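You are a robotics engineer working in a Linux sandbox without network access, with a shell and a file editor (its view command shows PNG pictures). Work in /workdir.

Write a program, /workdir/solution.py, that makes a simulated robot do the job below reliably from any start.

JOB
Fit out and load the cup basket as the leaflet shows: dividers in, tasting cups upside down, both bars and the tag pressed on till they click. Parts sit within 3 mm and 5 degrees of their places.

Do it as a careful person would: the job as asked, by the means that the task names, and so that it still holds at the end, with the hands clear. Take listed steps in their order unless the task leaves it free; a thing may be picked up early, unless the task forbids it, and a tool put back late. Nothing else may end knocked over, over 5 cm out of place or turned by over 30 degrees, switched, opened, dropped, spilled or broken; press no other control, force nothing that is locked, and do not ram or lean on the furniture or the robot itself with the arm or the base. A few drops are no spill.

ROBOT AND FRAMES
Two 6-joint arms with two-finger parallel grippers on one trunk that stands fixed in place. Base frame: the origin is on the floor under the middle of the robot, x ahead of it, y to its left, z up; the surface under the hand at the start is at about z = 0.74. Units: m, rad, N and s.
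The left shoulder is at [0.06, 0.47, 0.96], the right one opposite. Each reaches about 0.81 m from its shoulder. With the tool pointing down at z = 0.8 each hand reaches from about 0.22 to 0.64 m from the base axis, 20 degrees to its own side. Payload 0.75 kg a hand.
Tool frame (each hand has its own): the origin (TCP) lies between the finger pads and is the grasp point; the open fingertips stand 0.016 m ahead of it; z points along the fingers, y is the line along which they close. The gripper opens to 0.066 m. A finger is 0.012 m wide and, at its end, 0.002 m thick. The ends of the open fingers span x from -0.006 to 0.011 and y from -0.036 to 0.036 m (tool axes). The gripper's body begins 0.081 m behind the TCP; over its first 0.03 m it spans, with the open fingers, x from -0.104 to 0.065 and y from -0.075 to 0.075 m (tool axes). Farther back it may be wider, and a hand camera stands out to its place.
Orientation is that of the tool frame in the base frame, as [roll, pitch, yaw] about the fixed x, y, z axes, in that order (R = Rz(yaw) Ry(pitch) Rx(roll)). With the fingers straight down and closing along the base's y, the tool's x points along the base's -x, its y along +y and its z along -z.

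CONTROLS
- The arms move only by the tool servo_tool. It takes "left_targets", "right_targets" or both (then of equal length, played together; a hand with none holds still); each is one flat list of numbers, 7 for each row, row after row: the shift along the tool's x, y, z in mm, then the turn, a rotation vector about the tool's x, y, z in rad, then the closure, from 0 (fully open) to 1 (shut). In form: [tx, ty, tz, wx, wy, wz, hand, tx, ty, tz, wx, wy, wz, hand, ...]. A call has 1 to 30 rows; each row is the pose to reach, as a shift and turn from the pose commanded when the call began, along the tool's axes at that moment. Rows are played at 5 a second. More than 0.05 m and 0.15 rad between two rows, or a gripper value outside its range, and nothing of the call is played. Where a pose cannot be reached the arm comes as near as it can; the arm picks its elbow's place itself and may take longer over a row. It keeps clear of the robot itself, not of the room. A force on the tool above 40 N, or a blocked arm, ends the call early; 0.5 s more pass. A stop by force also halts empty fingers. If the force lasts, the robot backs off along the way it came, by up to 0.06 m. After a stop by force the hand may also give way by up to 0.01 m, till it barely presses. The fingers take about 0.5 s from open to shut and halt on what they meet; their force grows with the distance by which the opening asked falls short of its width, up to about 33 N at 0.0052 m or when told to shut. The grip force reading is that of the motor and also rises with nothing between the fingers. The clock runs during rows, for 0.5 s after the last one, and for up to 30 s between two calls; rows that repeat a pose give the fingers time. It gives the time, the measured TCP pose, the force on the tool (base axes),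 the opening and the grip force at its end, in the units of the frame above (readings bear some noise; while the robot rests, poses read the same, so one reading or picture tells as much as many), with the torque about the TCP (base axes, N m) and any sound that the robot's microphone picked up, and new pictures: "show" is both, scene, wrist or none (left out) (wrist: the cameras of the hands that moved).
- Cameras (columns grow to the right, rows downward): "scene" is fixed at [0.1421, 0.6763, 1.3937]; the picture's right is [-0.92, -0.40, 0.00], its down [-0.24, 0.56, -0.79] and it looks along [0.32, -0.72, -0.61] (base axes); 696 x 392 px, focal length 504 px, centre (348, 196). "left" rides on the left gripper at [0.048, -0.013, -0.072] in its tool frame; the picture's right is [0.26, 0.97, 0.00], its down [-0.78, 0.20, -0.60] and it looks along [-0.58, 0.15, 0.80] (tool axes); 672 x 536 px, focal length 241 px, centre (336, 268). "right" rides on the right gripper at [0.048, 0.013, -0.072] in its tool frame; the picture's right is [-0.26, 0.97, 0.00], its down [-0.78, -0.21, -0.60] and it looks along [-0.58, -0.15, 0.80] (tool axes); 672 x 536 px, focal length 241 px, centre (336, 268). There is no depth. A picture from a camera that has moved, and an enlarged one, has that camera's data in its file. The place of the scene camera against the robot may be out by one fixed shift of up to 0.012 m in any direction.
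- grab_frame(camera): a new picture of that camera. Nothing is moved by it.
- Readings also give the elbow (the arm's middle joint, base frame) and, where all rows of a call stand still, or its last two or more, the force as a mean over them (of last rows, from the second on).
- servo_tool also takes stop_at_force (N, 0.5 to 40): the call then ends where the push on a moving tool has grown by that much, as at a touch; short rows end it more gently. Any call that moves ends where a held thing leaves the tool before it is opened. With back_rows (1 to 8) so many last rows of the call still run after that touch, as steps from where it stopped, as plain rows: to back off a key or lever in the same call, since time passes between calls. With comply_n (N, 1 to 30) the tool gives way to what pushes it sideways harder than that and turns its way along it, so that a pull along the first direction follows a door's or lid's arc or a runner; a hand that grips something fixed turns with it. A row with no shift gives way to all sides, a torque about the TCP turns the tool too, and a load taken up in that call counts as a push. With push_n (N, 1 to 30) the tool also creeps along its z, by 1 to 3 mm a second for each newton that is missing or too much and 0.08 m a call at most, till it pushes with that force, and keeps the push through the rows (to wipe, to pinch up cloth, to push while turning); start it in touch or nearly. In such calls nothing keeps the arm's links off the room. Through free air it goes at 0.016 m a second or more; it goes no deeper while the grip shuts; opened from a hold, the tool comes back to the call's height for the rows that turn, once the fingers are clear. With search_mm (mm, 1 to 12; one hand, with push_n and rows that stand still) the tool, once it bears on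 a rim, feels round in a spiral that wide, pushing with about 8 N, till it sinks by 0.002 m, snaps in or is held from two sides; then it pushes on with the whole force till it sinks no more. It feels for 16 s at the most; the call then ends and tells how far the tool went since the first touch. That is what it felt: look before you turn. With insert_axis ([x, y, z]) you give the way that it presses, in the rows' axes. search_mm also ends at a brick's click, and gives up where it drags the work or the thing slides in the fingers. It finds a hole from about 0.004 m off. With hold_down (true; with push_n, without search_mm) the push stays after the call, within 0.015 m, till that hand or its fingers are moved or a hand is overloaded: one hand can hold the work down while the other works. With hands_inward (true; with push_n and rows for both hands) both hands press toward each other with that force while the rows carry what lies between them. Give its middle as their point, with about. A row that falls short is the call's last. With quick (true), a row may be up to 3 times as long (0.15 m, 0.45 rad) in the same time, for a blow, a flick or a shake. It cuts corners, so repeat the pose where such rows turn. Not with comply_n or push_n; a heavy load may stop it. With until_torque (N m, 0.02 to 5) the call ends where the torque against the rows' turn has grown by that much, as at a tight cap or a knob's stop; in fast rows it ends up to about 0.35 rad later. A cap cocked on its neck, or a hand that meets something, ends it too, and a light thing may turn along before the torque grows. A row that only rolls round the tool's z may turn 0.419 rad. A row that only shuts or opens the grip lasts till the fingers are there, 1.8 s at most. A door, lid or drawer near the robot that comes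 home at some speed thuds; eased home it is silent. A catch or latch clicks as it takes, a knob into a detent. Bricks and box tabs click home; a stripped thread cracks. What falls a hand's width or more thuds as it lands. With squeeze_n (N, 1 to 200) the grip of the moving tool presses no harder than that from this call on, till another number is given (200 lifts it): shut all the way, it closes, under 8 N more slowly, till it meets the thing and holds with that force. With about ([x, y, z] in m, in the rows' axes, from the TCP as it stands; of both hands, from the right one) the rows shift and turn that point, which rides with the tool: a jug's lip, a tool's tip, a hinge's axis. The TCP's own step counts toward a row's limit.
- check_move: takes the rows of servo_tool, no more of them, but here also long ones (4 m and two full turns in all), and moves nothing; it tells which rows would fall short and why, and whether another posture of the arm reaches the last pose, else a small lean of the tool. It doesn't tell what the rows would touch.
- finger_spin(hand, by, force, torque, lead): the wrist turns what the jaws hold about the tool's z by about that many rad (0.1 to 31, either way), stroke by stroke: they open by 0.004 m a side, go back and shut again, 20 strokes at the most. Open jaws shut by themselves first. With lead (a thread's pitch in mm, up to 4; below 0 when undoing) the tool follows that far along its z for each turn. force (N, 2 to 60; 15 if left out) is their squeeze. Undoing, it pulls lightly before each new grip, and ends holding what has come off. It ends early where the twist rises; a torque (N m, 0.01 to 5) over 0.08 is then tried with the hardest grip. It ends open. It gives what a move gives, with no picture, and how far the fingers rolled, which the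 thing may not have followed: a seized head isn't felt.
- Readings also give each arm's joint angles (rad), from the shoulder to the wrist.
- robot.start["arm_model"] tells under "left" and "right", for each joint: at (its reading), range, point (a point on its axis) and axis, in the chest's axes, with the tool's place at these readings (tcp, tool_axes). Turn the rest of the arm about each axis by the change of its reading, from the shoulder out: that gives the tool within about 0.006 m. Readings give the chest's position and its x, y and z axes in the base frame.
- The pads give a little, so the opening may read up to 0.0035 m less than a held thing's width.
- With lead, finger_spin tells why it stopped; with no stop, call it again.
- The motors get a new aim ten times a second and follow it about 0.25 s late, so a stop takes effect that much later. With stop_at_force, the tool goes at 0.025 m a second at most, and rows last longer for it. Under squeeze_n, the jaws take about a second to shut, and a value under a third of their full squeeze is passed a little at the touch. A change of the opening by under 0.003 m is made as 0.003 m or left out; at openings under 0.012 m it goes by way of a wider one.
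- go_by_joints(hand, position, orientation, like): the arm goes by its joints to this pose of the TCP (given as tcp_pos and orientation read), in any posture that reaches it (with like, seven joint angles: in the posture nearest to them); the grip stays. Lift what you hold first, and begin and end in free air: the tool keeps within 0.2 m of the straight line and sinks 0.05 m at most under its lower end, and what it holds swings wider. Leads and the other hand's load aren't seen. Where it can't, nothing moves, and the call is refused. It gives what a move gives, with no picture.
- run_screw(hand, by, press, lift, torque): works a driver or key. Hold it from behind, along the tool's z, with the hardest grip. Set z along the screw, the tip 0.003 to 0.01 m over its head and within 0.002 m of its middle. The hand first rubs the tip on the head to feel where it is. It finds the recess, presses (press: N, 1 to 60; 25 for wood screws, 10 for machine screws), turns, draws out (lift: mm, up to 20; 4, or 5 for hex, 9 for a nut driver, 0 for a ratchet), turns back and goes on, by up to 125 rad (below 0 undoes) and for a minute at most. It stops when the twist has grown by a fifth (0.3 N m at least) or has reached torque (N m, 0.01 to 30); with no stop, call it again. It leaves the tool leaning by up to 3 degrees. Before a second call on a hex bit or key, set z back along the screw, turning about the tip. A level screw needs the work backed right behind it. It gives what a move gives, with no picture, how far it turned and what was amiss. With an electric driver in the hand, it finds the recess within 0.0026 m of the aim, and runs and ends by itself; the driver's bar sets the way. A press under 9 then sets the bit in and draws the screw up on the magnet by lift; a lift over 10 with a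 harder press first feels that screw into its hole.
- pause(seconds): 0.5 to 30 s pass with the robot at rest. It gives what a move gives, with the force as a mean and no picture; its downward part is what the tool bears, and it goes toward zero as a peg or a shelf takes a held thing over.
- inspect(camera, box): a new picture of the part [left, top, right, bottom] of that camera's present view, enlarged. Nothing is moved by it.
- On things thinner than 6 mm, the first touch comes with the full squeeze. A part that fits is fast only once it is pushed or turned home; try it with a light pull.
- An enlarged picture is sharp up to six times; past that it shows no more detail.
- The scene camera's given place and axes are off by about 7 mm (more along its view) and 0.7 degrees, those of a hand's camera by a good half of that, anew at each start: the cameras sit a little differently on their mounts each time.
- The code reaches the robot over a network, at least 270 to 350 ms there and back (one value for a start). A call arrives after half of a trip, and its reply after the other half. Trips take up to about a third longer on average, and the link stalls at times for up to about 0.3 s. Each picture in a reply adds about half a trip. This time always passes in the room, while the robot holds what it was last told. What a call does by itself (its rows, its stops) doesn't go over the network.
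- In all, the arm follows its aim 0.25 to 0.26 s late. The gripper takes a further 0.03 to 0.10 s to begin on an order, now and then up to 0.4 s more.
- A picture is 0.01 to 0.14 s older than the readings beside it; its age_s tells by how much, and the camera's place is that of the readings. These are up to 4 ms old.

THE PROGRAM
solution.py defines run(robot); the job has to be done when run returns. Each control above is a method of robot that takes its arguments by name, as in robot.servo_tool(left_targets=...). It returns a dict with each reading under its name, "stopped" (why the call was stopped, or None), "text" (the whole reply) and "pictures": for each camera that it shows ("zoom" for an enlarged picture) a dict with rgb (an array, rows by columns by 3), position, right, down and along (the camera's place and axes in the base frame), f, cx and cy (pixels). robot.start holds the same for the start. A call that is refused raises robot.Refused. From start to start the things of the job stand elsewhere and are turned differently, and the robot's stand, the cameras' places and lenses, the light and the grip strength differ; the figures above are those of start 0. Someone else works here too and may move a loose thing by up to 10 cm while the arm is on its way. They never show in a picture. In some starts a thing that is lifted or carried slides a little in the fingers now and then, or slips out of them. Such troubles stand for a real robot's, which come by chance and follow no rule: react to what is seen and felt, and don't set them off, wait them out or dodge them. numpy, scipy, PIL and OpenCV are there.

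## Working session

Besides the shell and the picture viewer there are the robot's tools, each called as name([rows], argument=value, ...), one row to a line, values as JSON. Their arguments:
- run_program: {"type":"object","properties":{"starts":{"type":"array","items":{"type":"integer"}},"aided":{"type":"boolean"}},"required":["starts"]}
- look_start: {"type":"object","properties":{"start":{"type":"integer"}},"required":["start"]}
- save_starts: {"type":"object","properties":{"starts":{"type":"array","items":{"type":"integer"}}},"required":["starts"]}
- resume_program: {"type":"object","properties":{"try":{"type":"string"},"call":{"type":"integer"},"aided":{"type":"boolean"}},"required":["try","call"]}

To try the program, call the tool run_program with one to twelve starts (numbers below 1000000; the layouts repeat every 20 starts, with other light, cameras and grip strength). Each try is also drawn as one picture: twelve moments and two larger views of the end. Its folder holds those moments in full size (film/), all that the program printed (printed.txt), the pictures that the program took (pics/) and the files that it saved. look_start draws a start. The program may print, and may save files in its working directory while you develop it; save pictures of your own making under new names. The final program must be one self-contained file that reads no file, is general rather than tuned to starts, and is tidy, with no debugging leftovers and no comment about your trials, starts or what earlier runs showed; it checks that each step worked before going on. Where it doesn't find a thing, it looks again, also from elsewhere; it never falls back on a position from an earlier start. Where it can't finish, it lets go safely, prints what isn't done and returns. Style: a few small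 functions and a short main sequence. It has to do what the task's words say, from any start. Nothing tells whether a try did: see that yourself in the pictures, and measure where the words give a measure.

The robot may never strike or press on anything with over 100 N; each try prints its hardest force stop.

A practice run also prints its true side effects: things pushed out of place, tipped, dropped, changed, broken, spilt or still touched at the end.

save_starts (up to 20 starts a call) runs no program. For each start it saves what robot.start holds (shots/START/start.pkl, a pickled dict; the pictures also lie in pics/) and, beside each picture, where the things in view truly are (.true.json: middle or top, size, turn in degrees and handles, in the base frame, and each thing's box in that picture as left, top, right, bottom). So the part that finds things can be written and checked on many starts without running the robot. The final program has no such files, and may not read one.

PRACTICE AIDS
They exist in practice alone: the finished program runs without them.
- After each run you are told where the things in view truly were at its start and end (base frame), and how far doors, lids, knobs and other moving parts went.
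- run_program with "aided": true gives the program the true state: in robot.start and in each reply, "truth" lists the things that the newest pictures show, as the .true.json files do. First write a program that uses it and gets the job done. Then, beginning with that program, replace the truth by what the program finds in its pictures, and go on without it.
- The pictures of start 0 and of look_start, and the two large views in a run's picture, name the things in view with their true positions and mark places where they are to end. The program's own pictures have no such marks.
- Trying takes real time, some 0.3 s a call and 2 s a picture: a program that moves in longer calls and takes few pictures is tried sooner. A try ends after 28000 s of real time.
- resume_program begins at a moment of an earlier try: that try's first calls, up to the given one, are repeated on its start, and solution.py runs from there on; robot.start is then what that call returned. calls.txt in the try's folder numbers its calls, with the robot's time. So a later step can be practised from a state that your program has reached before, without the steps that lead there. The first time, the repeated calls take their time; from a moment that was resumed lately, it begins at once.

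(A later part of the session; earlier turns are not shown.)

```bash
cd /workdir; cat src/x_hooks.py; cat dev/b.sh dev/build.sh dev/core.py dev/ck.py dev/v.py dev/tr.sh dev/par.sh dev/t6.py dev/t8.py; ls dev; ls runs | tail -20; df -h /workdir | tail -1
```

```text
# ================= development hooks (not part of the final program)
import pickle,time,io,sys,traceback
np.set_printoptions(suppress=True,linewidth=200,precision=1)
_G=globals(); _N=[0]; _CALL=[0]; _PIC=[None]
_SH={id(v):k for k,v in list(_G.items()) if isinstance(v,Shape)}
_hs=hand_shape
def hand_shape(side,gap):
    s=_hs(side,gap); _SH[id(s)]=(side,gap); return s
import argparse
class _P(pickle.Pickler):
    def reducer_override(self,o):
        return (argparse.Namespace,(),o.__dict__) if isinstance(o,Thing) else NotImplemented
    def persistent_id(self,o):
        if isinstance(o,Shape): return ('S',_SH[id(o)])
        if isinstance(o,View): return ('V',o.src,o.camera,o.cast,np.packbits(o.clear))
_vi=View.__init__
def _vinit(self,picture,camera,cast): _vi(self,picture,camera,cast); self.src,self.cast=_PIC[0],cast
View.__init__=_vinit
def _ov(v,things,scene):
    im=(255*((v.image**2-.01).clip(0,1))**.8).astype(np.uint8)
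    for t,c in zip(things[::-1],((255,0,0),(255,255,0),(0,255,0))):
        i,o=visible_edges(v,t,scene); p=np.floor(v.pixels(carry(v.relative(t),t.shape.points[i]))+.5).astype(int); im[p[:,1],p[:,0]]=c
    return im
_SUP=[None]; _fit=fit
def fit(*a,**k): _SUP[0]=_fit(*a,**k); return _SUP[0]

_LOC=[0]; _loc=locate
def locate(*a): r=_loc(*a); _LOC[0]=round(100*r); return r
def _log(*a): print(f'[{_CALL[0]}]',*a,file=open('trace.txt','a'))
def _wrapv(name):
    f=_G[name]
    def g(views,*a,**k):
        things=[x for x in a if isinstance(x,Thing)]; T0=[t.T for t in things]
        if len(views)<3:
            with open(f'v{_CALL[0]:03d}_{name}.pkl','wb') as fh: _P(fh).dump((views,a,k))
        r=f(views,*a,**k)
        if len(views)<3:
            cv2.imwrite(f'v{_CALL[0]:03d}_{name}.jpg',np.hstack([_ov(v,things,a[len(things)]) for v in views])[...,::-1],[1,92])
            _log(name,round(100*r),_LOC[0],np.round(_SUP[0]*100).astype(int).ravel(),*[twist(inv(A)@t.T)*[1,1,1,57.3,57.3,57.3] for A,t in zip(T0,things)])
        return r
    _G[name]=g
for _n in('refind','align'): _wrapv(_n)
class _R:
    def __init__(s,r): s.r=r; s.start=r.start; s.Refused=r.Refused
    def __getattr__(s,n):
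        def f(**k):
            _CALL[0]+=1; r=getattr(s.r,n)(**k)
            if n in('grab_frame','inspect'): _PIC[0]=_CALL[0]
            else:
                h='left' if 'left_targets' in k or k.get('hand')=='left' else 'right'
                t=' | '.join(l for l in r['text'].split('\n') if any(w in l.lower() for w in('heard',)))
                open('log.txt','a').write(f"{_CALL[0]} {n} {h} {[(a,b) for a,b in k.items() if 'targets' not in a]} rows {len(k.get(h+'_targets',[]))//7} tcp {np.multiply(r[h+'_tcp_pos'],1000)} F {r[h+'_ft_force']} gap {r[h+'_finger_gap']} {r[h+'_gripper_force']} stopped {r['stopped']} {t}\n")
                if r['stopped'] or t: _log('stop:',str(r['stopped'])[:70],t[:100],r[h+'_ft_force']); open('texts.txt','a').write(f"--- {_CALL[0]}\n{r['text']}\n")
            return r
        return f
def _wrapm(name,desc):
    f=getattr(Bench,name)
    def g(self,*a,**k):
        try: return f(self,*a,**k)
        finally: _log(name,desc(self,*a,**k))
    setattr(Bench,name,g)
_wrapm('take',lambda b,kind,part,p:f"{kind.name} {part.world()[:2,3]} {p.arm.name} tilt {np.degrees(np.arccos(-p.grip[2,2])):.0f} g {p.grip[1,3]:.0f} w {p.width} gap {p.arm.gap:.1f}")
_wrapm('survey',lambda b,a:f"B {b.basket.T[:3,3]} edge {b.edge or 0:.0f} "+' '.join(f"{_SH[id(t.shape)]}{t.T[:2,3].round().astype(int)}" for t in b.scene()[1:] if t and not t.holder))
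_wrapm('press_home',lambda b,p,a,m,f:f'{f} clicks {a.clicks}')
_wrapm('put_down',lambda b,a,p,T:f'{T.world()[:3,3]}')
_watch=Bench.watch
def _w(self,arm,part,place):
    m=_watch(self,arm,part,place)
    _log('  miss',twist(inv(flat(*place[:3,3]))@inv(self.basket.T)@part.world()@inv(place)@flat(*place[:3,3]))*[1,1,1,57.3,57.3,57.3],'held' if part.holder is arm.hand else 'FREE',_SH[id(part.shape)],'clicks',arm.clicks)
    return m
Bench.watch=_w
class _PB(_P):
    def persistent_id(self,o):
        if isinstance(o,_R): return ('R',)
        if isinstance(o,np.ndarray) and o.size>1e5: return ('Z',o.shape)
        return _P.persistent_id(self,o)
_fp=Bench.fit_part
def _f(self,kind,place):
    with open(f'ck{_CALL[0]:03d}.pkl','wb') as fh: _PB(fh).dump(({k:v for k,v in self.__dict__.items() if k!='arms'},[{k:v for k,v in a.__dict__.items() if k not in('last','mate')} for a in self.arms]))
    _log('STEP',len(self.fitted),'cpu',round(time.process_time()))
    return _fp(self,kind,place)
Bench.fit_part=_f
_CK=None #CK
if _CK:
    import base64
    _work=work
    def work(bench,attempt):
        if attempt: return _work(bench,attempt)
        class U(pickle.Unpickler):
            def find_class(s,m,n): return (lambda:Thing(None,None)) if n=='Namespace' else super().find_class(m,n)
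            def persistent_load(s,p):
                return bench.arms[0].robot if p[0]=='R' else np.zeros(p[1],np.uint8) if p[0]=='Z' else _G[p[1]] if isinstance(p[1],str) else hand_shape(*p[1])
        b,arms=U(io.BytesIO(base64.b64decode(_CK))).load(); bench.__dict__.update(b)
        for a,d in zip(bench.arms,arms): a.__dict__.update(d)
        for kind,place in STEPS[len(bench.fitted):]: bench.fit_part(kind,place)
    def _ai(self,robot,name): self.robot=robot
    Arm.__init__=_ai
_read=Arm.read; _REC=[]
def _rd(self,reply):
    _read(self,reply); self.last=reply
Arm.read=_rd
_play=Arm.play
def _pl(self,commands,**k):
    try: return _play(self,commands,**k)
    finally: _REC.append((_CALL[0],self.side,self.command,self.reading,self.last[self.name+'_ft_force'],self.last[self.name+'_wrist_torque'],commands[-2:]))
Arm.play=_pl
_run=run
_print=print
def print(*a,**k):
    _print(*a,**k)
    if not k: _log('PRINT',*a)
def run(robot):
    t0=time.process_time()
    try: _run(_R(robot))
    except Exception: _log('CRASH',traceback.format_exc()); raise
    finally: pickle.dump(_REC,open('rec.pkl','wb')); print('cpu',round(time.process_time()-t0))
#!/bin/sh
/workdir/dev/build.sh p0_head.py p1_shapes.py p2_vision.py p3_arm.py p4_bench.py p5_job.py x_hooks.py
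#!/bin/sh
cd /workdir/src && cat "$@" > /workdir/solution.py && python3 -c "import ast;ast.parse(open('/workdir/solution.py').read())"
import sys; sys.path.insert(0,'/workdir/dev')
import os
for f in('p0_head','p1_shapes','p2_vision','p3_arm','p4_bench','p5_job'):
    if os.path.exists(f'/workdir/src/{f}.py'): exec(compile(open(f'/workdir/src/{f}.py').read(),f'/workdir/src/{f}.py','exec'))
import util
from util import load,pickle,glob
import time
np.set_printoptions(suppress=True,linewidth=220,precision=2)
def overlay(v,things,scene=(),col=(255,0,0)):
    im=(255*((v.image**2-.01).clip(0,1))**.8).astype(np.uint8)
    for t in things:
        i,o=visible_edges(v,t,scene)
        for u,w in np.floor(v.pixels(carry(v.relative(t),t.shape.points[i]))+.5).astype(int): im[w,u]=col
    return im
def small(im,k=.66): return cv2.resize(im,None,fx=k,fy=k,interpolation=cv2.INTER_AREA)
def show(ims,cols=2,path='/workdir/tmp/a.png'): util.sheet(ims,cols,path)
def survey_views(L):
    d=glob.glob(f'/workdir/runs/01[56]_start{20+L}')[0]
    B,V,LOG=pickle.load(open(d+'/survey.pkl','rb'))
    fs=[f for f in sorted(glob.glob(d+'/pics/*.png')) if '/000_' not in f][-6:]; out=[]
    for f,r in zip(fs,V):
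        v=View(load(f),Thing(None,r['T']),r['cast']); v.clear=np.unpackbits(r['clear'])[:v.clear.size].reshape(v.clear.shape); out.append(v)
    return out,B

def picfile(d,n):
    return sorted(glob.glob(f'{d}/pics/{n:03d}_*.png'))
def undump(path):
    d=os.path.dirname(path)
    class U(pickle.Unpickler):
        def find_class(s,m,n):
            if n=='Namespace': return lambda: Thing(None,None)
            return super().find_class(m,n)
        def persistent_load(s,p):
            if p[0]=='S': return globals()[p[1]] if isinstance(p[1],str) else hand_shape(*p[1])
            _,src,cam,cast,clear=p
            v=View(load(picof(d,src)),cam,cast); v.clear=np.unpackbits(clear)[:v.clear.size].reshape(v.clear.shape); v.src=src; return v
    return U(open(path,'rb')).load()

def picof(d,call):
    calls=[l.split() for l in open(d+'/calls.txt')]
    n=[int(c[0]) for c in calls if c[3] in('grab_frame','inspect')].index(call)
    return [f for f in sorted(glob.glob(d+'/pics/*.png'),key=lambda f:int(os.path.basename(f).split('_')[0])) if '/000_' not in f][n]
def ov2(v,things,scene):
    im=(255*((v.image**2-.01).clip(0,1))**.8).astype(np.uint8)
    for t,c in zip(things[::-1],((255,0,0),(255,255,0),(0,255,0))):
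        i,o=visible_edges(v,t,scene); p=np.floor(v.pixels(carry(v.relative(t),t.shape.points[i]))+.5).astype(int); im[p[:,1],p[:,0]]=c
    return im
D=np.array([1,1,1,57.3,57.3,57.3])
SUP=[]; _fit=fit
def fit(*a,**k): SUP.append(_fit(*a,**k)); return SUP[-1]
def unck(path):
    class U(pickle.Unpickler):
        def find_class(s,m,n): return (lambda:Thing(None,None)) if n=='Namespace' else super().find_class(m,n)
        def persistent_load(s,p): return None if p[0]=='R' else np.zeros(p[1],np.uint8) if p[0]=='Z' else globals()[p[1]] if isinstance(p[1],str) else hand_shape(*p[1])
    b,arms=U(open(path,'rb')).load(); B=Bench.__new__(Bench); B.__dict__.update(b); B.arms=[Arm.__new__(Arm) for _ in arms]
    for a,x in zip(B.arms,arms): a.__dict__.update(x)
    return B
import sys,base64,subprocess
subprocess.run('/workdir/dev/b.sh')
s=open('/workdir/solution.py').read()
s=s.replace("_CK=None #CK","_CK=%r"%base64.b64encode(open(f'/workdir/runs/{sys.argv[1]}/ck{int(sys.argv[2]):03d}.pkl','rb').read()))
open('/workdir/solution.py','w').write(s)
import cv2,numpy as np,sys,glob
ims=[cv2.imread(glob.glob(f'/workdir/runs/{sys.argv[1]}/v{int(n):03d}_*.jpg')[0]) for n in sys.argv[3:]]
k=float(sys.argv[2]); ims=[cv2.resize(i,None,fx=k,fy=k,interpolation=cv2.INTER_AREA) for i in ims]
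cv2.imwrite('/workdir/tmp/a.png',np.vstack(ims) if ims[0].shape[1]>ims[0].shape[0]*2 else np.hstack(ims))
#!/bin/sh
# tr.sh run from to
awk -v a=$2 -v b=$3 '{n=substr($1,2)+0; if(n>=a&&n<=b) print}' /workdir/runs/$1/trace.txt | sed -E 's/ +/ /g; s/\[ /[/g; s/-0\. /0 /g; s/\.0? / /g' | cut -c1-${4:-135}
#!/bin/sh
export OMP_NUM_THREADS=1 OPENBLAS_NUM_THREADS=1; cd /workdir/dev
python $1 0 1 2 3 4 5 6 7 8 9 > ../tmp/o1 2>&1 & python $1 10 11 12 13 14 15 16 17 18 19 > ../tmp/o2 2>&1; wait; cat ../tmp/o1 ../tmp/o2
from core import *
import core
N={id(v):k for k,v in list(globals().items()) if isinstance(v,Shape)}
class A:
    def __init__(s,r,n): s.side=1 if n=='left' else -1; s.name=n[0]
core.Arm=A
_sc=scan; LOG=[]
def scan(views,shape,*a):
    r=_sc(views,shape,*a); LOG.append(N[id(shape)][0]+':'+','.join(f'{x*10:.0f}' for x in sorted([sum(rate(v,shape,T[None],2.5)[0] for v in views) for T in r])[::-1])); return r
core.scan=scan
for L in map(int,sys.argv[1:]):
    views,B=survey_views(L); LOG.clear(); t=time.time()
    b=Bench(None); b.table=B[2,3]-3.5; b.basket=Thing(BASKET,B); b.overview=lambda a:views
    try: b.survey(0)
    except Trouble as e: print(e)
    print(L,len(b.loose),round(time.time()-t),'edge',round((b.edge or 0)-B[0,3]),(b.basket.T-B)[:2,3].round(),*LOG,flush=True)
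    pickle.dump(([(N[id(t.shape)],t.T) for t in b.scene() if not t.holder],b.edge),open(f'/workdir/tmp/lay{L}.pkl','wb'))
from core import *
import core
N={id(v):k for k,v in list(globals().items()) if isinstance(v,Shape)}
LOG=[]
class A:
    def __init__(s,r,n): s.side=1 if n=='left' else -1; s.name=n[0]; s.clicks=0; s.hand=Thing(hand_shape(s.side,20),np.eye(4))
    def move(s,*g,**k): s.hand.T=g[-1]; s.top=max(T[2,3] for T in g)
    def settle(s,*a): pass
core.Arm=A
def take(b,kind,part,p):
    p.arm.hand.T=part.world()@p.start@p.grip
    LOG.append(f"{kind.name[0]}{p.arm.name.upper()}{np.degrees(np.arccos(-p.grip[2,2])):.0f}{'/%.0f'%p.grip[1,3] if abs(p.grip[1,3])>8 else '^' if kind is TASTING_CUP and (p.grip@(3.8,0,14,1))[2]>46 else ''}:{p.cost:.0f}")
Bench.take=take; Bench.let_go=lambda b,a:None
def lower(b,kind,part,arm,place): arm.hand.T=b.basket.T@place@inv(part.T); arm.clicks+=1
Bench.lower=lower; Bench.watch=lambda b,a,p,pl:np.zeros((3,3))
def make(L):
    things,e=pickle.load(open(f'/workdir/tmp/lay{L}.pkl','rb'))
    b=Bench(None); b.basket=Thing(BASKET,things[0][1]); b.rack.T=things[1][1]; b.table=b.basket.T[2,3]; b.edge=b.basket.T[0,3]-271
    b.loose+=[Thing(globals()[n],T) for n,T in things[2:]]; b.stands=[T[:2,3] for n,T in things]
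    return b
if __name__=='__main__':
  for L in map(int,sys.argv[1:]):
    b=make(L); B0=b.basket.T; R0=b.rack.T; LOG.clear(); t=time.time()
    if B0[0,3]>535: b.draw_in()
    LOG.append('|')
    try:
        for kind,place in STEPS: b.fit_part(kind,place)
    except Trouble as e: LOG.append(str(e))
    print(L,B0[:2,3].round(),b.basket.T[:2,3].round(),round(norm(b.rack.T-R0)),*LOG,round(time.time()-t),flush=True)
an1.py
an2.py
an3.py
an4.py
an5.py
an6.py
an7.py
b.sh
boot.py
boot2.py
build.sh
cal11.py
ck.py
core.py
det.py
det2.py
det3.py
fing.py
fing2.py
kin.py
lay.py
lib0.py
mb2.py
mb3.py
mb4.py
mbasket.py
met.py
met2.py
met3.py
met4.py
met5.py
met6.py
mr1.py
mr2.py
mr3.py
mr4.py
mt.py
par.sh
plan1.py
re1.py
re2.py
st.py
stiff.py
t1.py
t2.py
t3.py
t4.py
t5.py
t6.py
t7.py
t8.py
t9.py
tr.sh
util.py
v.py
019_start12
020_start12
021_start12
022_start12
023_start12
024_start12
025_start12
026_start12
027_start40
027_start41
027_start42
027_start43
027_start44
027_start45
028_start46
028_start47
028_start48
028_start49
028_start50
028_start51
/dev/vda        252G  3.3G   78G   5% /
```

```bash
cd /workdir; ls runs/028_start47 runs/028_start47/* | head -120; cat runs/028_start47/log.txt | tail -40
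```

```text
runs/028_start47/calls.txt
runs/028_start47/ck037.pkl
runs/028_start47/ck062.pkl
runs/028_start47/ck088.pkl
runs/028_start47/ck110.pkl
runs/028_start47/ck137.pkl
runs/028_start47/ck164.pkl
runs/028_start47/ck180.pkl
runs/028_start47/ck196.pkl
runs/028_start47/ck212.pkl
runs/028_start47/ck228.pkl
runs/028_start47/film.png
runs/028_start47/log.txt
runs/028_start47/printed.txt
runs/028_start47/rec.pkl
runs/028_start47/solution.py
runs/028_start47/texts.txt
runs/028_start47/trace.txt
runs/028_start47/v039_refind.jpg
runs/028_start47/v039_refind.pkl
runs/028_start47/v041_refind.jpg
runs/028_start47/v041_refind.pkl
runs/028_start47/v047_align.jpg
runs/028_start47/v047_align.pkl
runs/028_start47/v055_align.jpg
runs/028_start47/v055_align.pkl
runs/028_start47/v058_align.jpg
runs/028_start47/v058_align.pkl
runs/028_start47/v062_align.jpg
runs/028_start47/v062_align.pkl
runs/028_start47/v065_refind.jpg
runs/028_start47/v065_refind.pkl
runs/028_start47/v067_refind.jpg
runs/028_start47/v067_refind.pkl
runs/028_start47/v073_align.jpg
runs/028_start47/v073_align.pkl
runs/028_start47/v081_align.jpg
runs/028_start47/v081_align.pkl
runs/028_start47/v084_align.jpg
runs/028_start47/v084_align.pkl
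runs/028_start47/v088_align.jpg
runs/028_start47/v088_align.pkl
runs/028_start47/v091_refind.jpg
runs/028_start47/v091_refind.pkl
runs/028_start47/v093_refind.jpg
runs/028_start47/v093_refind.pkl
runs/028_start47/v099_align.jpg
runs/028_start47/v099_align.pkl
runs/028_start47/v103_align.jpg
runs/028_start47/v103_align.pkl
runs/028_start47/v106_align.jpg
runs/028_start47/v106_align.pkl
runs/028_start47/v110_align.jpg
runs/028_start47/v110_align.pkl
runs/028_start47/v113_refind.jpg
runs/028_start47/v113_refind.pkl
runs/028_start47/v115_refind.jpg
runs/028_start47/v115_refind.pkl
runs/028_start47/v122_align.jpg
runs/028_start47/v122_align.pkl
runs/028_start47/v126_align.jpg
runs/028_start47/v126_align.pkl
runs/028_start47/v133_align.jpg
runs/028_start47/v133_align.pkl
runs/028_start47/v137_align.jpg
runs/028_start47/v137_align.pkl
runs/028_start47/v140_refind.jpg
runs/028_start47/v140_refind.pkl
runs/028_start47/v142_refind.jpg
runs/028_start47/v142_refind.pkl
runs/028_start47/v166_refind.jpg
runs/028_start47/v166_refind.pkl
runs/028_start47/v182_refind.jpg
runs/028_start47/v182_refind.pkl
runs/028_start47/v198_refind.jpg
runs/028_start47/v198_refind.pkl
runs/028_start47/v214_refind.jpg
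runs/028_start47/v214_refind.pkl
runs/028_start47/v230_refind.jpg
runs/028_start47/v230_refind.pkl

runs/028_start47:
calls.txt
ck037.pkl
ck062.pkl
ck088.pkl
ck110.pkl
ck137.pkl
ck164.pkl
ck180.pkl
ck196.pkl
ck212.pkl
ck228.pkl
film
film.png
log.txt
pics
printed.txt
rec.pkl
solution.py
texts.txt
trace.txt
v039_refind.jpg
v039_refind.pkl
v041_refind.jpg
v041_refind.pkl
v047_align.jpg
v047_align.pkl
v055_align.jpg
v055_align.pkl
v058_align.jpg
v058_align.pkl
v062_align.jpg
v062_align.pkl
v065_refind.jpg
v065_refind.pkl
v067_refind.jpg
v067_refind.pkl
v073_align.jpg
v073_align.pkl
161 servo_tool right [] rows 20 tcp [ 339.9 -156.9 1044.5] F [0.2, 0.5, -1.8] gap 0.0081 0.0 stopped None 
163 servo_tool right [] rows 21 tcp [356.  -27.9 923. ] F [-0.2, 0.3, -1.0] gap 0.0081 0.2 stopped None 
165 servo_tool right [] rows 15 tcp [ 474.2 -224.8  883.3] F [2.6, 1.0, -0.8] gap 0.0655 0.1 stopped None 
167 servo_tool right [] rows 15 tcp [ 303.2 -383.6 1029.9] F [-1.2, -1.0, -1.4] gap 0.0655 0.0 stopped None 
168 servo_tool left [] rows 17 tcp [ 467.8  237.5 1037.6] F [-0.2, 0.4, -0.9] gap 0.0122 0.0 stopped None 
170 servo_tool left [] rows 20 tcp [ 345.5   97.9 1039.4] F [-0.7, 2.0, -2.3] gap 0.0122 0.1 stopped None 
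172 servo_tool left [] rows 21 tcp [350.2 -32.8 919.5] F [1.1, -1.7, -0.6] gap 0.0122 0.0 stopped None 
174 servo_tool left [] rows 21 tcp [ 301.3  383.  1032. ] F [-1.4, 1.4, -2.1] gap 0.0122 0.1 stopped None 
175 servo_tool right [] rows 17 tcp [ 473.4 -351.5 1044.3] F [-1.9, -0.4, -0.9] gap 0.0655 0.0 stopped None 
177 servo_tool right [] rows 20 tcp [ 339.4 -206.5 1046.3] F [-1.2, 0.7, 0.7] gap 0.0655 0.1 stopped None 
179 servo_tool right [] rows 21 tcp [356.  -78.2 923. ] F [1.4, 1.2, -0.7] gap 0.0655 0.1 stopped None 
181 servo_tool right [] rows 15 tcp [ 475.  -227.6  883.1] F [-1.4, -0.4, -1.2] gap 0.0655 0.1 stopped None 
183 servo_tool right [] rows 15 tcp [ 303.9 -382.4 1031.6] F [-0.8, -0.7, 1.1] gap 0.0655 0.1 stopped None 
184 servo_tool left [] rows 17 tcp [ 469.5  251.7 1039.8] F [3.7, -1.8, 0.5] gap 0.0122 0.0 stopped None 
186 servo_tool left [] rows 20 tcp [ 345.3  111.5 1039.4] F [2.1, -2.6, 1.9] gap 0.0122 0.0 stopped None 
188 servo_tool left [] rows 21 tcp [350.7 -19.6 919.3] F [3.5, -4.7, 0.8] gap 0.0122 0.1 stopped None 
190 servo_tool left [] rows 20 tcp [ 301.6  383.1 1030.2] F [-2.0, 0.4, 0.6] gap 0.0122 0.1 stopped None 
191 servo_tool right [] rows 17 tcp [ 472.8 -335.2 1044.1] F [-2.2, -1.0, -2.3] gap 0.0655 0.0 stopped None 
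193 servo_tool right [] rows 20 tcp [ 341.3 -193.2 1046.1] F [-0.6, 0.5, 0.2] gap 0.0655 0.1 stopped None 
195 servo_tool right [] rows 21 tcp [354.2 -63.3 923.6] F [0.2, 1.2, -0.4] gap 0.0655 0.1 stopped None 
197 servo_tool right [] rows 16 tcp [ 475.3 -226.6  883.7] F [-1.0, -0.8, -0.2] gap 0.0655 0.1 stopped None 
199 servo_tool right [] rows 15 tcp [ 302.7 -382.5 1031.2] F [-2.1, 0.7, -2.0] gap 0.0655 0.0 stopped None 
200 servo_tool left [] rows 17 tcp [ 469.1  290.4 1039.6] F [2.2, -1.0, 1.7] gap 0.0122 0.1 stopped None 
202 servo_tool left [] rows 20 tcp [ 345.6  150.2 1039.8] F [0.1, -0.9, -1.0] gap 0.0122 0.1 stopped None 
204 servo_tool left [] rows 21 tcp [350.2  21.9 919.3] F [-2.8, 2.3, -2.0] gap 0.0122 0.1 stopped None 
206 servo_tool left [] rows 19 tcp [ 300.7  382.8 1030.3] F [-0.5, -0.6, -0.4] gap 0.0122 0.1 stopped None 
207 servo_tool right [] rows 17 tcp [ 475.3 -296.1 1043.6] F [3.9, 2.1, 0.8] gap 0.0655 0.1 stopped None 
209 servo_tool right [] rows 20 tcp [ 340.4 -154.5 1045.1] F [0.2, 0.2, -0.7] gap 0.0655 0.0 stopped None 
211 servo_tool right [] rows 21 tcp [357.2 -26.3 922.5] F [-0.3, -0.5, 0.1] gap 0.0655 0.1 stopped None 
213 servo_tool right [] rows 15 tcp [ 474.8 -225.8  883.8] F [0.2, -0.5, -1.1] gap 0.0655 0.1 stopped None 
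215 servo_tool right [] rows 15 tcp [ 303.3 -382.1 1031.6] F [0.8, 0.9, 0.7] gap 0.0655 0.1 stopped None 
216 servo_tool left [] rows 17 tcp [ 468.2  244.8 1039.8] F [-0.4, 0.2, -0.5] gap 0.0122 0.1 stopped None 
218 servo_tool left [] rows 20 tcp [ 346.   102.  1039.5] F [4.0, -4.4, 1.7] gap 0.0122 0.1 stopped None 
220 servo_tool left [] rows 21 tcp [349.8 -26.9 919.3] F [-1.9, 1.7, -0.5] gap 0.0122 0.0 stopped None 
222 servo_tool left [] rows 21 tcp [ 302.5  383.1 1031.3] F [0.6, 0.0, 0.2] gap 0.0122 0.1 stopped None 
223 servo_tool right [] rows 17 tcp [ 475.4 -342.7 1044.4] F [2.1, 0.7, 0.9] gap 0.0655 0.0 stopped None 
225 servo_tool right [] rows 20 tcp [ 341.3 -200.6 1045.5] F [-0.2, 0.1, 0.3] gap 0.0655 0.1 stopped None 
227 servo_tool right [] rows 21 tcp [355.2 -72.2 922.6] F [-1.1, -0.2, -0.7] gap 0.0655 0.1 stopped None 
229 servo_tool right [] rows 16 tcp [ 476.5 -227.7  882.7] F [-0.4, -0.4, -1.2] gap 0.0655 0.0 stopped None 
231 servo_tool right [] rows 15 tcp [ 302.4 -382.4 1029.9] F [-2.0, -0.2, -0.3] gap 0.0655 0.0 stopped None 
```

```bash
cd /workdir; for r in 028_start46 028_start47 028_start49 027_start40; do echo == $r; grep -n "stop:\|PRINT" runs/$r/trace.txt | cut -c1-220; done; cat runs/028_start47/texts.txt | head -60; dev/tr.sh 028_start47 136 150
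```

```text
== 028_start46
105:[288] PRINT Trouble: the cup is no longer where it was
107:[301] PRINT Trouble: no basket is found
109:[315] PRINT Trouble: no basket is found
111:[329] PRINT Trouble: no basket is found
113:[343] PRINT Trouble: no basket is found
143:[416] stop: stopped in row 4 (right hand): the held thing left the tool; the comma  [1.8, 0.4, -0.4]
144:[418] PRINT Trouble: stopped in row 4 (right hand): the held thing left the tool; the commanded pose is now the measured one
145:[422] PRINT Not done: bar, bar, tag
146:[422] PRINT cpu 55
== 028_start47
54:[145] stop: stopped in row 7 (right hand): the held thing left the tool; the comma  [0.1, 0.2, 0.2]
55:[147] PRINT Trouble: stopped in row 7 (right hand): the held thing left the tool; the commanded pose is now the measured one
60:[166] PRINT Trouble: the cup is no longer where it was
65:[182] PRINT Trouble: the cup is no longer where it was
70:[198] PRINT Trouble: the cup is no longer where it was
75:[214] PRINT Trouble: the cup is no longer where it was
80:[230] PRINT Trouble: the cup is no longer where it was
81:[231] PRINT Not done: cup, cup, cup, cup, cup, bar, bar, tag
82:[231] PRINT cpu 44
== 028_start49
70:[173] PRINT Trouble: the cup is no longer where it was
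76:[193] stop: stopped in row 6 (right hand): the held thing left the tool; the comma  [0.5, 0.0, 0.1]
77:[195] PRINT Trouble: stopped in row 6 (right hand): the held thing left the tool; the commanded pose is now the measured one
129:[331] PRINT Trouble: the cup is not seated
157:[405] stop: None heard: snap [3.2, 3.9, 6.0]
171:[437] stop: None heard: snap [-2.0, 1.3, 3.9]
187:[470] stop: None heard: snap [2.4, -2.0, 3.4]
191:[475] PRINT Done.
192:[475] PRINT cpu 68
== 027_start40
91:[261] stop: stopped in row 7 (right hand): the held thing left the tool; the comma  [1.2, 0.9, 0.8]
92:[262] stop: None heard: thud [-0.6, 0.3, -2.4]
93:[263] PRINT Trouble: stopped in row 7 (right hand): the held thing left the tool; the commanded pose is now the measured one
98:[281] PRINT Trouble: the cup is no longer where it was
143:[402] PRINT Trouble: the cup is no longer where it was
145:[416] PRINT cpu 456
--- 145
time: 323.8
left_tcp_pos: [0.3028, 0.3817, 1.0307]
left_orientation: [3.116, 0.105, 2.824]
left_ft_force: [-1.6, 0.4, 0.2]
left_wrist_torque: [0.04, -0.04, 0.03]
left_finger_gap: 0.0122
left_gripper_force: 0.0
left_joint angles: [0.374, -0.396, 0.0, 2.068, -0.033, 1.367, 0.063]
left_elbow: [0.004, 0.492, 1.26]
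right_tcp_pos: [0.4792, -0.1893, 0.9035]
right_orientation: [-3.117, 0.284, -2.518]
right_ft_force: [0.1, 0.2, 0.2]
right_wrist_torque: [0.03, -0.03, 0.02]
right_finger_gap: 0.0114
right_gripper_force: 0.0
right_joint angles: [0.597, 0.403, 0.0, 1.571, -0.021, 0.883, -0.012]
right_elbow: [0.2031, -0.373, 1.2129]
right joints allow a turn about the tool's z of: [2.967, -2.967]
chest position: [0.0001, -0.0, 0.96]
chest axes: [[1.0, 0.0, 0.0], [0.0, 1.0, 0.0], [0.0, 0.0, 1.0]]
stopped in row 7 (right hand): the held thing left the tool; the commanded pose is now the measured one
[137] align 69 76 [69 87 82 74] [-0.1 0.3 -0.1 -0.1 -0.1 -0.1] [0.1 0.5 -0.1 1 -0.7 0 ]
[137] miss [0.9 1.1 0.1 0 -0.9 0.2] FREE CUP clicks 0
[137] STEP 4 cpu 26
[140] refind 88 88 [88 98] [-0.3 -0.2 0 0 0 0 ]
[142] refind 88 88 [88 98] [-1 -0.1 0 0 0 0 ]
[144] take cup [463.6 -211.9] right tilt 16 g -0 w 50 gap 48.6
[145] stop: stopped in row 7 (right hand): the held thing left the tool; the comma [0.1, 0.2, 0.2]
[147] PRINT Trouble: stopped in row 7 (right hand): the held thing left the tool; the commanded pose is now the measured one
```

```bash
cd /workdir; for r in runs/027_* runs/028_*; do echo $r $(grep -c "left the" $r/texts.txt 2>/dev/null) $(grep -c STEP $r/trace.txt) ; done; sed -n 140,152p runs/028_start47/calls.txt; sed -n 1,200p runs/028_start47/log.txt | awk '$1>=139 && $1<=150'
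```

```text
runs/027_start40 1 11
runs/027_start41 5
runs/027_start42 5
runs/027_start43 5
runs/027_start44 0 14
runs/027_start45 0 14
runs/028_start46 1 11
runs/028_start47 1 10
runs/028_start48 0 11
runs/028_start49 1 15
runs/028_start50 0 12
runs/028_start51 0 10
140 311.4 s inspect
141 314.4 s servo_tool
142 314.8 s inspect
143 318.0 s servo_tool
144 320.9 s servo_tool
145 323.8 s servo_tool
146 325.9 s servo_tool
147 327.0 s go_by_joints
148 328.8 s servo_tool
149 330.7 s servo_tool
150 333.4 s servo_tool
151 337.3 s servo_tool
152 341.5 s servo_tool
139 servo_tool right [] rows 19 tcp [ 465.1 -210.5  881.9] F [-1.0, -0.5, -0.7] gap 0.066 0.0 stopped None 
141 servo_tool right [] rows 9 tcp [ 463.9 -208.2  825.6] F [-1.7, -0.7, 0.1] gap 0.066 0.0 stopped None 
143 servo_tool right [('stop_at_force', 18)] rows 7 tcp [ 464.3 -208.7  803. ] F [0.1, 0.4, -0.5] gap 0.066 0.2 stopped None 
144 servo_tool right [('squeeze_n', 18)] rows 5 tcp [ 465.1 -208.4  803.6] F [0.3, 0.3, 0.3] gap 0.0486 16.2 stopped None 
145 servo_tool right [] rows 16 tcp [ 479.2 -189.3  903.5] F [0.1, 0.2, 0.2] gap 0.0114 0.0 stopped stopped in row 7 (right hand): the held thing left the tool; the commanded pose is now the measured one 
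146 servo_tool right [] rows 6 tcp [ 477.2 -191.4  963.8] F [-0.3, 0.3, -2.0] gap 0.0 13.0 stopped None 
147 go_by_joints right [('hand', 'right'), ('position', [0.47949265368099747, -0.18983882778773134, 0.9774190016286894]), ('like', [0.597, 0.344, 0.0, 1.449, -0.023, 1.087, -0.012]), ('orientation', [-3.114266362838861, 0.29333381961995, -2.5217759413294036])] rows 0 tcp [ 477.9 -191.4  964.1] F [1.0, 0.4, -0.7] gap 0.0 13.5 stopped None 
148 servo_tool right [] rows 5 tcp [ 477.2 -191.7  964.2] F [-1.4, -0.3, 0.1] gap 0.0 13.4 stopped None 
149 servo_tool right [] rows 5 tcp [ 477.9 -191.3  964.5] F [0.6, 1.0, -0.4] gap 0.0081 0.1 stopped None 
150 servo_tool right [] rows 9 tcp [ 476.7 -192.5 1035.2] F [-4.4, -2.8, -1.5] gap 0.0081 0.0 stopped None 
```

```bash
cd /workdir; ls runs/028_start47/film; cat runs/028_start47/printed.txt | tail; dev/tr.sh 028_start47 0 40 200| grep survey;  dev/tr.sh 028_start47 150 170 200; dev/tr.sh 028_start49 160 215 200; python dev/v.py 028_start47 .6 140 166
```

```text
00_0s.png
01_31s.png
02_60s.png
03_90s.png
04_117s.png
05_152s.png
06_196s.png
07_251s.png
08_314s.png
09_395s.png
10_492s.png
11_580s.png
Trouble: stopped in row 7 (right hand): the held thing left the tool; the commanded pose is now the measured one
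Trouble: the cup is no longer where it was
Trouble: the cup is no longer where it was
Trouble: the cup is no longer where it was
Trouble: the cup is no longer where it was
Trouble: the cup is no longer where it was
Not done: cup, cup, cup, cup, cup, bar, bar, tag
cpu 44
[37] survey B [514.3 -29.9 740.6] edge 242 RACK[341 -23] CUP[475 181] CUP[465 -212] CUP[388 179] CUP[311 -214] CUP[572 185] CUP[647 -204] BAR[570 -359] BAR[522 263] TAG[299 129]
[164] survey B [514.5 -30.2 740.6] edge 242 RACK[340 -24] CUP[388 178] CUP[572 186] CUP[311 -214] CUP[475 183] CUP[473 -229] BAR[522 263] BAR[570 -360] TAG[299 130]
[164] STEP 4 cpu 29
[166] refind 16 16 [10 10] [-1 2.7 0 0 0 0 ]
[166] take cup [473.3 -229.1] right tilt 16 g -0 w 50 gap 65.5
[166] PRINT Trouble: the cup is no longer where it was
[164] align 68 65 [68 88 80 73] [0.3 0.1 0.3 0.1 0 -0.1] [-0.1 -0.2 -0.2 -0.6 0 0 ]
[164] miss [1 0.3 -0.2 -0.4 -0.2 -0.1] held CUP clicks 0
[168] align 73 63 [73 88 85 76] [0.1 0.1 0.1 -0.1 -0.2 0 ] [-0.1 0.4 0.7 1.8 0.3 0 ]
[168] miss [1 0.7 0.4 1.4 -0.5 -0.1] FREE CUP clicks 0
[168] STEP 5 cpu 31
[171] refind 55 55 [63 58] [-1.4 3.3 0 0 0 0 ]
[173] refind 0 0 [5 0] [1.1 -3.7 0 0 0 0 ]
[173] take cup [348.8 -145.9] left tilt 32 g -4 w 50 gap 65.8
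[173] PRINT Trouble: the cup is no longer where it was
[186] survey B [514 67.8 742.6] edge 242 RACK[319 108] CUP[385 287] CUP[480 249] CUP[335 -230] CUP[608 258] BAR[551 366] BAR[544 -283] TAG[317 391]
[186] STEP 5 cpu 35
[188] refind 44 44 [76 47] [1.6 -1.3 0 0 0 0 ]
[190] refind 60 60 [60 63] [-0.1 -0.5 0 0 0 0 ]
[192] take cup [335.9 -232.1] right tilt 32 g -4 w 50 gap 49.5
[193] stop: stopped in row 6 (right hand): the held thing left the tool; the comma [0.5, 0.0, 0.1]
[195] PRINT Trouble: stopped in row 6 (right hand): the held thing left the tool; the commanded pose is now the measured one
[212] survey B [513.6 67.8 742.6] edge 242 RACK[319 108] CUP[344 -201] CUP[384 286] CUP[481 250] CUP[609 258] BAR[551 366] BAR[547 -283] TAG[317 390]
[212] STEP 5 cpu 39
[214] refind 62 62 [69 62] [0.2 -1.9 0 0 0 0 ]
```

View /workdir/tmp/a.png

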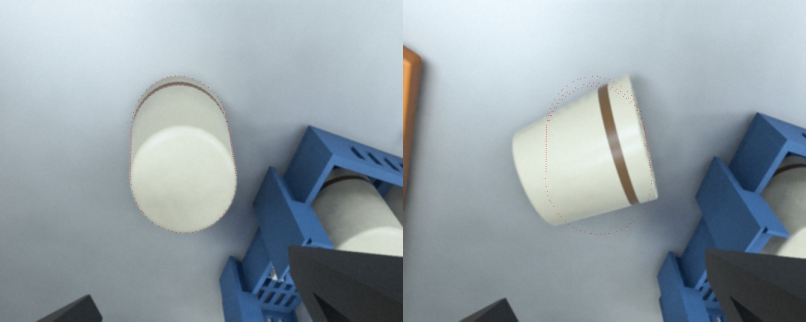

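```bash
cd /workdir; cat dev/re1.py dev/re2.py dev/st.py; python dev/st.py 028 | cut -c1-200; grep -h "take bar" runs/028*/trace.txt runs/027*/trace.txt | cut -c1-100
```

```text
from core import *
ims=[]
for n in sys.argv[2:]:
    views,a,k=undump(f'/workdir/runs/{sys.argv[1]}/v{int(n):03d}_align.pkl')
    b,p,sc=a; T0=[b.T,p.T,views[1].camera.T]; t=time.time(); SUP.clear()
    r=align(views,*a)
    print(n,r,np.round(SUP[-1]*100).astype(int).ravel(),len(SUP),*[twist(inv(A)@x.T)*D for A,x in zip(T0,(b,p,views[1].camera))],round(time.time()-t,1))
    print('   rel',twist(inv(b.T)@p.world())*D)
    ims+=[ov2(v,[b,p],sc) for v in views]
show(ims[:4])
from core import *
ims=[]
for n in sys.argv[2:]:
    views,a,k=undump(f'/workdir/runs/{sys.argv[1]}/v{int(n):03d}_refind.pkl')
    p,sc=a; T0=p.T; t=time.time(); SUP.clear()
    r=refind(views,*a)
    print(n,r,[np.round(s*100).astype(int).ravel().tolist() for s in SUP],twist(inv(T0)@p.T)*D,round(time.time()-t,1))
    ims+=[ov2(v,[p],sc) for v in views]
show(ims[:4])
import sys,re,glob,numpy as np
np.set_printoptions(suppress=True,linewidth=200,precision=1)
for d in sorted(glob.glob(f'/workdir/runs/{sys.argv[1]}*')):
    print(d[14:]); L=open(d+'/trace.txt').read().split('\n'); cur=None; out=[]
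    for l in L:
        if ' take ' in l: cur=[re.sub(r'\[[^\]]*\] ','',l)[5:].replace('divider','').replace('tilt ','t').replace('gap ',''),[],l.split()[0]]; out.append(cur)
        if ' align ' in l and cur:
            v=np.array(re.findall(r'\[([^\]]*)\]',l)[-1].split(),float); cur[1].append(v)
    for t,vs,n in out:
        if vs: print('  ',n,t,'|',len(vs),'|',vs[0], ('later '+str(np.abs(vs[1:]).max(0))) if len(vs)>1 and (np.abs(vs[1:])>[2,2.5,2.5,2,2,2]).any() else '')
028_start46
   [77] long  left t16 g -52 w 4 2.7 | 4 | [-0.1 -0.2  0.5  0.1 -0.   0. ] 
   [104] short  left t22 g -22 w 4 2.7 | 4 | [ 0.  -0.8 -0.9 -0.3  0.  -0.1] 
   [130] short  right t27 g -23 w 4 3.1 | 5 | [ 0.4  0.8  0.2 -0.2  0.  -0.4] 
   [160] cup right t10 g 1 w 50 49.0 | 6 | [ 0.1 -2.4  1.   0.4  0.1  0. ] 
   [204] cup right t32 g -4 w 50 49.3 | 5 | [ 0.1 -0.5  0.2 -0.1 -0.3 -0. ] later [0.3 0.9 0.4 2.2 0.3 0. ]
   [239] cup left t27 g -3 w 50 49.6 | 4 | [-0.5  0.7 -1.1  0.   0.6  0. ] 
   [263] cup left t27 g -3 w 50 50.0 | 4 | [-0.4  3.2  2.7  0.3  0.1  0. ] 
   [364] cup left t10 g 1 w 50 49.0 | 4 | [-0.5  0.8 -0.8 -0.   0.9 -0. ] 
   [388] cup left t16 g -0 w 50 49.3 | 4 | [-0.2  0.6  0.5  0.7  0.2  0. ] 
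028_start47
   [43] long  right t16 g -12 w 4 3.1 | 4 | [ 0.1  0.6  1.1 -0.  -0.  -0.7] 
   [69] short  left t22 g -22 w 4 3.1 | 4 | [ 0.5 -0.   1.2  0.1  0.  -0.6] 
   [95] short  right t16 g -20 w 4 3.1 | 4 | [ 0.1 -0.5  0.5 -0.3  0.  -0.7] 
   [118] cup right t27 g -3 w 50 50.2 | 4 | [ 0.1  1.4  3.1  0.7 -0.  -0. ] 
028_start48
   [76] long  left t16 g -52 w 4 2.8 | 4 | [-0.1  0.2 -0.1 -0.1  0.  -0.1] 
   [98] short  left t16 g -20 w 4 3.2 | 5 | [ 0.2 -0.   1.6 -0.2 -0.  -0.8] 
   [124] short  right t22 g -32 w 4 3.2 | 6 | [ 0.4  0.5 -0.5 -0.1 -0.  -0.4] 
   [156] cup right t16 g -0 w 50 49.7 | 4 | [ 0.3 -1.  -2.2  0.5 -0.1 -0. ] 
   [181] cup right t27 g -3 w 50 49.0 | 4 | [ 0.3  2.9  1.4  0.5 -0.4 -0. ] 
   [210] cup right t27 g -3 w 50 49.3 | 4 | [ 0.1  0.9 -0.8  0.8 -0.1 -0. ] 
   [234] cup left t32 g -4 w 50 48.3 | 4 | [-0.3 -0.6  0.2 -0.   0.1  0. ] 
   [261] cup left t10 g 1 w 50 49.0 | 4 | [-0.3 -1.2 -0.8  0.6 -0.1  0. ] 
   [288] cup left t10 g 1 w 50 49.7 | 4 | [-0.2  0.1 -0.4  0.3  0.   0. ] 
   [316] bar right t27 g -39 w 18 16.8 | 6 | [ 0.2  0.3 -0.2  0.7 -0.   0.2] 
028_start49
   [44] long  left t16 g -0 w 4 3.0 | 4 | [ 0.2 -0.   0.2  0.1 -0.  -0.1] 
   [70] short  left t10 g -19 w 4 3.0 | 4 | [ 0.9 -0.2  0.9 -0.   0.  -0.9] 
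   [92] short  left t22 g -22 w 4 3.0 | 6 | [ 0.8 -1.2  0.  -0.4  0.  -0.9] 
   [122] cup right t22 g -2 w 50 49.5 | 4 | [ 0.2  0.4 -0.2  0.7 -0.2 -0. ] 
   [149] cup right t32 g -4 w 50 48.3 | 4 | [-0.  -0.4 -1.   0.2 -0.  -0. ] 
   [218] cup right t32 g -4 w 50 49.8 | 4 | [ 0.   1.3 -0.3  0.3 -0.2 -0. ] 
   [247] cup left t22 g -2 w 50 48.5 | 4 | [-0.3  2.3 -3.7  2.8  0.5 -0. ] 
   [276] cup left t10 g 1 w 50 49.0 | 5 | [-0.1  0.6  0.9  1.   0.4  0. ] 
   [308] cup left t10 g 1 w 50 48.5 | 4 | [ 0.4  0.  -0.7  0.2 -0.3 -0. ] later [0.2 6.1 1.7 7.7 0.3 0.1]
   [352] cup left t10 g 1 w 50 47.8 | 4 | [ 0.1 -4.7 -0.5 -7.4 -0.   0. ] 
   [377] bar right t16 g -86 w 18 17.0 | 6 | [-0.   1.4 -1.3  0.4  0.   0.2] later [0.5 1.3 2.6 0.6 0.  0.2]
   [415] bar left t16 g -36 w 18 17.0 | 4 | [ 0.4  4.2 -1.2 -0.2  0.  -0.4] later [0.6 1.  3.3 0.2 0.  0.1]
   [448] tag left t10 g 0 w 32 31.0 | 5 | [ 1.1 -0.2 -0.3  0.  -0.7  0.3] 
028_start50
   [111] long  left t16 g -52 w 4 3.1 | 5 | [ 0.   0.5  2.7  0.1 -0.   0.1] 
   [138] short  left t22 g -32 w 4 3.1 | 6 | [ 0.9 -0.7  0.8 -0.1 -0.  -0.8] 
   [168] short  left t32 g -24 w 4 3.1 | 7 | [ 0.7 -1.9 -0.3 -3.6 -0.  -0.7] 
   [204] cup right t32 g -4 w 50 49.2 | 5 | [-0.3  1.1 -0.1 -0.2  0.2  0. ] 
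   [240] cup right t42 g -7 w 50 48.5 | 4 | [-0.4 -1.2 -1.5 -0.2  0.4  0. ] later [0.4 0.8 5.5 2.6 0.7 0. ]
   [272] cup right t32 g -4 w 50 48.5 | 6 | [-0.  -0.3  0.1 -0.2 -0.1 -0. ] later [0.2 0.9 5.4 0.9 0.3 0. ]
   [315] cup left t27 g -3 w 50 50.2 | 6 | [-0.1  1.1  2.2  0.   0.3  0. ] 
   [361] cup left t10 g 1 w 50 49.9 | 6 | [-0.   0.7 -1.9  0.3  0.2  0. ] later [ 1.2  8.1  0.5 10.2  0.5  0.1]
   [438] cup left t16 g -0 w 50 49.9 | 4 | [ 3.8 -4.7 -0.5 -8.4 -4.6  0.2] 
   [465] cup left t27 g -3 w 50 48.2 | 4 | [-0.   2.9  2.5  0.6 -0.3 -0. ] 
028_start51
   [76] long  left t16 g -0 w 4 3.2 | 4 | [ 0.1 -0.3  1.8  0.3  0.  -0.4] 
   [102] short  left t16 g -20 w 4 3.2 | 4 | [ 1.8  1.1  3.1  1.   0.  -2.1] 
   [126] short  left t22 g -22 w 4 3.2 | 4 | [ 0.8  0.5  2.9  0.1  0.  -0.8] 
   [149] cup right t10 g 1 w 50 49.3 | 4 | [-0.2  1.5  0.6  0.5  0.3 -0. ] 
   [173] cup right t27 g -3 w 50 48.4 | 4 | [-0.1  1.1  1.6  0.2 -0.4 -0. ] 
   [203] cup right t27 g -3 w 50 48.4 | 4 | [-0.2 -0.2 -0.6  0.2 -0.  -0. ] 
   [228] cup left t27 g -3 w 50 48.6 | 4 | [-0.2  2.1 -0.3  0.2  0.2  0. ] 
   [256] cup left t10 g 1 w 50 49.9 | 5 | [-0.1  0.   0.3  0.1  0.4 -0. ] 
   [290] cup left t10 g 1 w 50 49.9 | 4 | [-0.  -1.5  0.7  0.1  0.1  0. ] 
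   [318] bar right t10 g -85 w 18 16.9 | 5 | [ 0.2  1.6 -0.8  0.5 -0.   0.1] later [1.  1.7 3.1 0.7 0.  0.3]
[415] take bar [ 492. -284.] right tilt 10 g -85 w 18 gap 17.0
[316] take bar [ 639.7 -295.9] right tilt 27 g -39 w 18 gap 16.8
[354] take bar [465.6 297.8] left tilt 10 g 1 w 18 gap 16.8
[377] take bar [ 545.9 -283.2] right tilt 16 g -86 w 18 gap 17.0
[415] take bar [545.7 365.4] left tilt 16 g -36 w 18 gap 17.0
[496] take bar [ 590.2 -301. ] right tilt 10 g 1 w 18 gap 16.8
[318] take bar [ 521.4 -289.3] right tilt 10 g -85 w 18 gap 16.9
[291] take bar [ 570.4 -261.1] right tilt 22 g -38 w 18 gap 16.9
[359] take bar [498.3 333.9] left tilt 10 g 1 w 18 gap 16.9
[370] take bar [494.4 332.6] left tilt 27 g -39 w 18 gap 16.9
[459] take bar [526.1 124.3] left tilt 27 g -39 w 18 gap 66.1
[475] take bar [527.3 123.4] left tilt 27 g -39 w 18 gap 66.1
[339] take bar [ 477.2 -236.7] right tilt 22 g -38 w 18 gap 35.6
[365] take bar [ 462.  -301.1] right tilt 16 g -36 w 18 gap 16.9
[389] take bar [475.2 283.5] left tilt 22 g -38 w 18 gap 16.9
[488] take bar [520.5 108.4] left tilt 10 g -85 w 18 gap 65.9
```

```bash
cd /workdir; dev/tr.sh 028_start49 315 360 150; dev/tr.sh 028_start50 385 440 150; python dev/v.py 028_start49 .8 331
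```

```text
[320] align 71 93 [71 80 94 93] [0.1 0.1 -0.1 0 0 -0.1] [0.1 0 0.1 0.2 -0.3 0 ]
[320] miss [-0.5 1.5 33.5 -0.1 0.2 0.2] held CUP clicks 0
[327] align 74 89 [74 87 92 93] [0.2 0.2 0.2 -0.1 -0.3 0.1] [-0.1 0.1 0.5 0.4 0.3 0 ]
[327] miss [0 0.7 0.5 -0.1 -0.3 -0.1] held CUP clicks 0
[331] align 56 48 [70 86 56 56] [-0.7 0.1 -0.2 0.1 0.1 -0.1] [-0.2 6.1 1.7 7.7 -0.2 -0.1]
[331] miss [3.2 -4.5 2.3 -6.9 -3.9 -0.2] FREE CUP clicks 0
[331] PRINT Trouble: the cup is not seated
[345] survey B [513.5 66.5 742.6] edge 242 RACK[320 107] BAR[552 366] BAR[546 -283] TAG[317 390]
[345] STEP 8 cpu 54
[348] refind 44 44 [46 56] [-0.7 -0.1 0 0 0 0 ]
[350] refind 58 58 [58 70] [-0.2 -1.1 0 0 0 0 ]
[352] take cup [553.7 134.9] left tilt 10 g 1 w 50 gap 47.8
[356] align 73 90 [73 86 93 95] [0.2 0.9 0.2 0 0.1 0.1] [0.1 -4.7 -0.5 -7.4 0 0 ]
[356] miss [-4.2 4.3 54.2 6.6 3.8 -0.2] held CUP clicks 0
[388] align 68 88 [68 77 88 96] [-0.7 0.2 -0.4 0.1 0.2 0.1] [0 0 0 0 0 0.]
[388] miss [0.4 0 1.8 0.1 -0.1 -0.3] held CUP clicks 0
[395] align 70 90 [70 79 90 93] [1.3 -0.6 0.8 -0.2 -0.3 0.1] [0 0 0.1 -0.1 0 0 ]
[395] miss [-0.9 0.8 3.4 0.3 0.3 -0.2] held CUP clicks 0
[399] align 56 48 [62 80 57 56] [-0.2 0.5 -0.5 0 0 0 ] [1.2 8.1 -0.5 10.2 -0.5 -0.1]
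[399] miss [4 -5.8 2.9 -7.3 -6.6 -0.3] FREE CUP clicks 0
[399] PRINT Trouble: the cup is not seated
[413] survey B [560.3 41.4 741.3] edge 345 RACK[397 52] CUP[653 222] BAR[562 328] BAR[592 -301] TAG[373 154]
[413] STEP 7 cpu 64
[416] refind 38 38 [37 48] [-1.3 -0.9 0 0 0 0 ]
[418] refind 17 17 [31 17] [1.2 -0.8 0 0 0 0 ]
[418] take cup [527.8 108.7] left tilt 16 g -0 w 50 gap 65.8
[418] PRINT Trouble: the cup is no longer where it was
[431] survey B [560.5 41.1 741.3] edge 345 RACK[397 51] CUP[654 222] BAR[562 328] BAR[592 -301] TAG[373 154]
[431] STEP 7 cpu 67
[434] refind 40 40 [40 48] [-0.3 -0.4 0 0 0 0 ]
[436] refind 30 30 [30 33] [0.5 0.1 0 0 0 0 ]
[438] take cup [527.4 108.4] left tilt 16 g -0 w 50 gap 49.9
```

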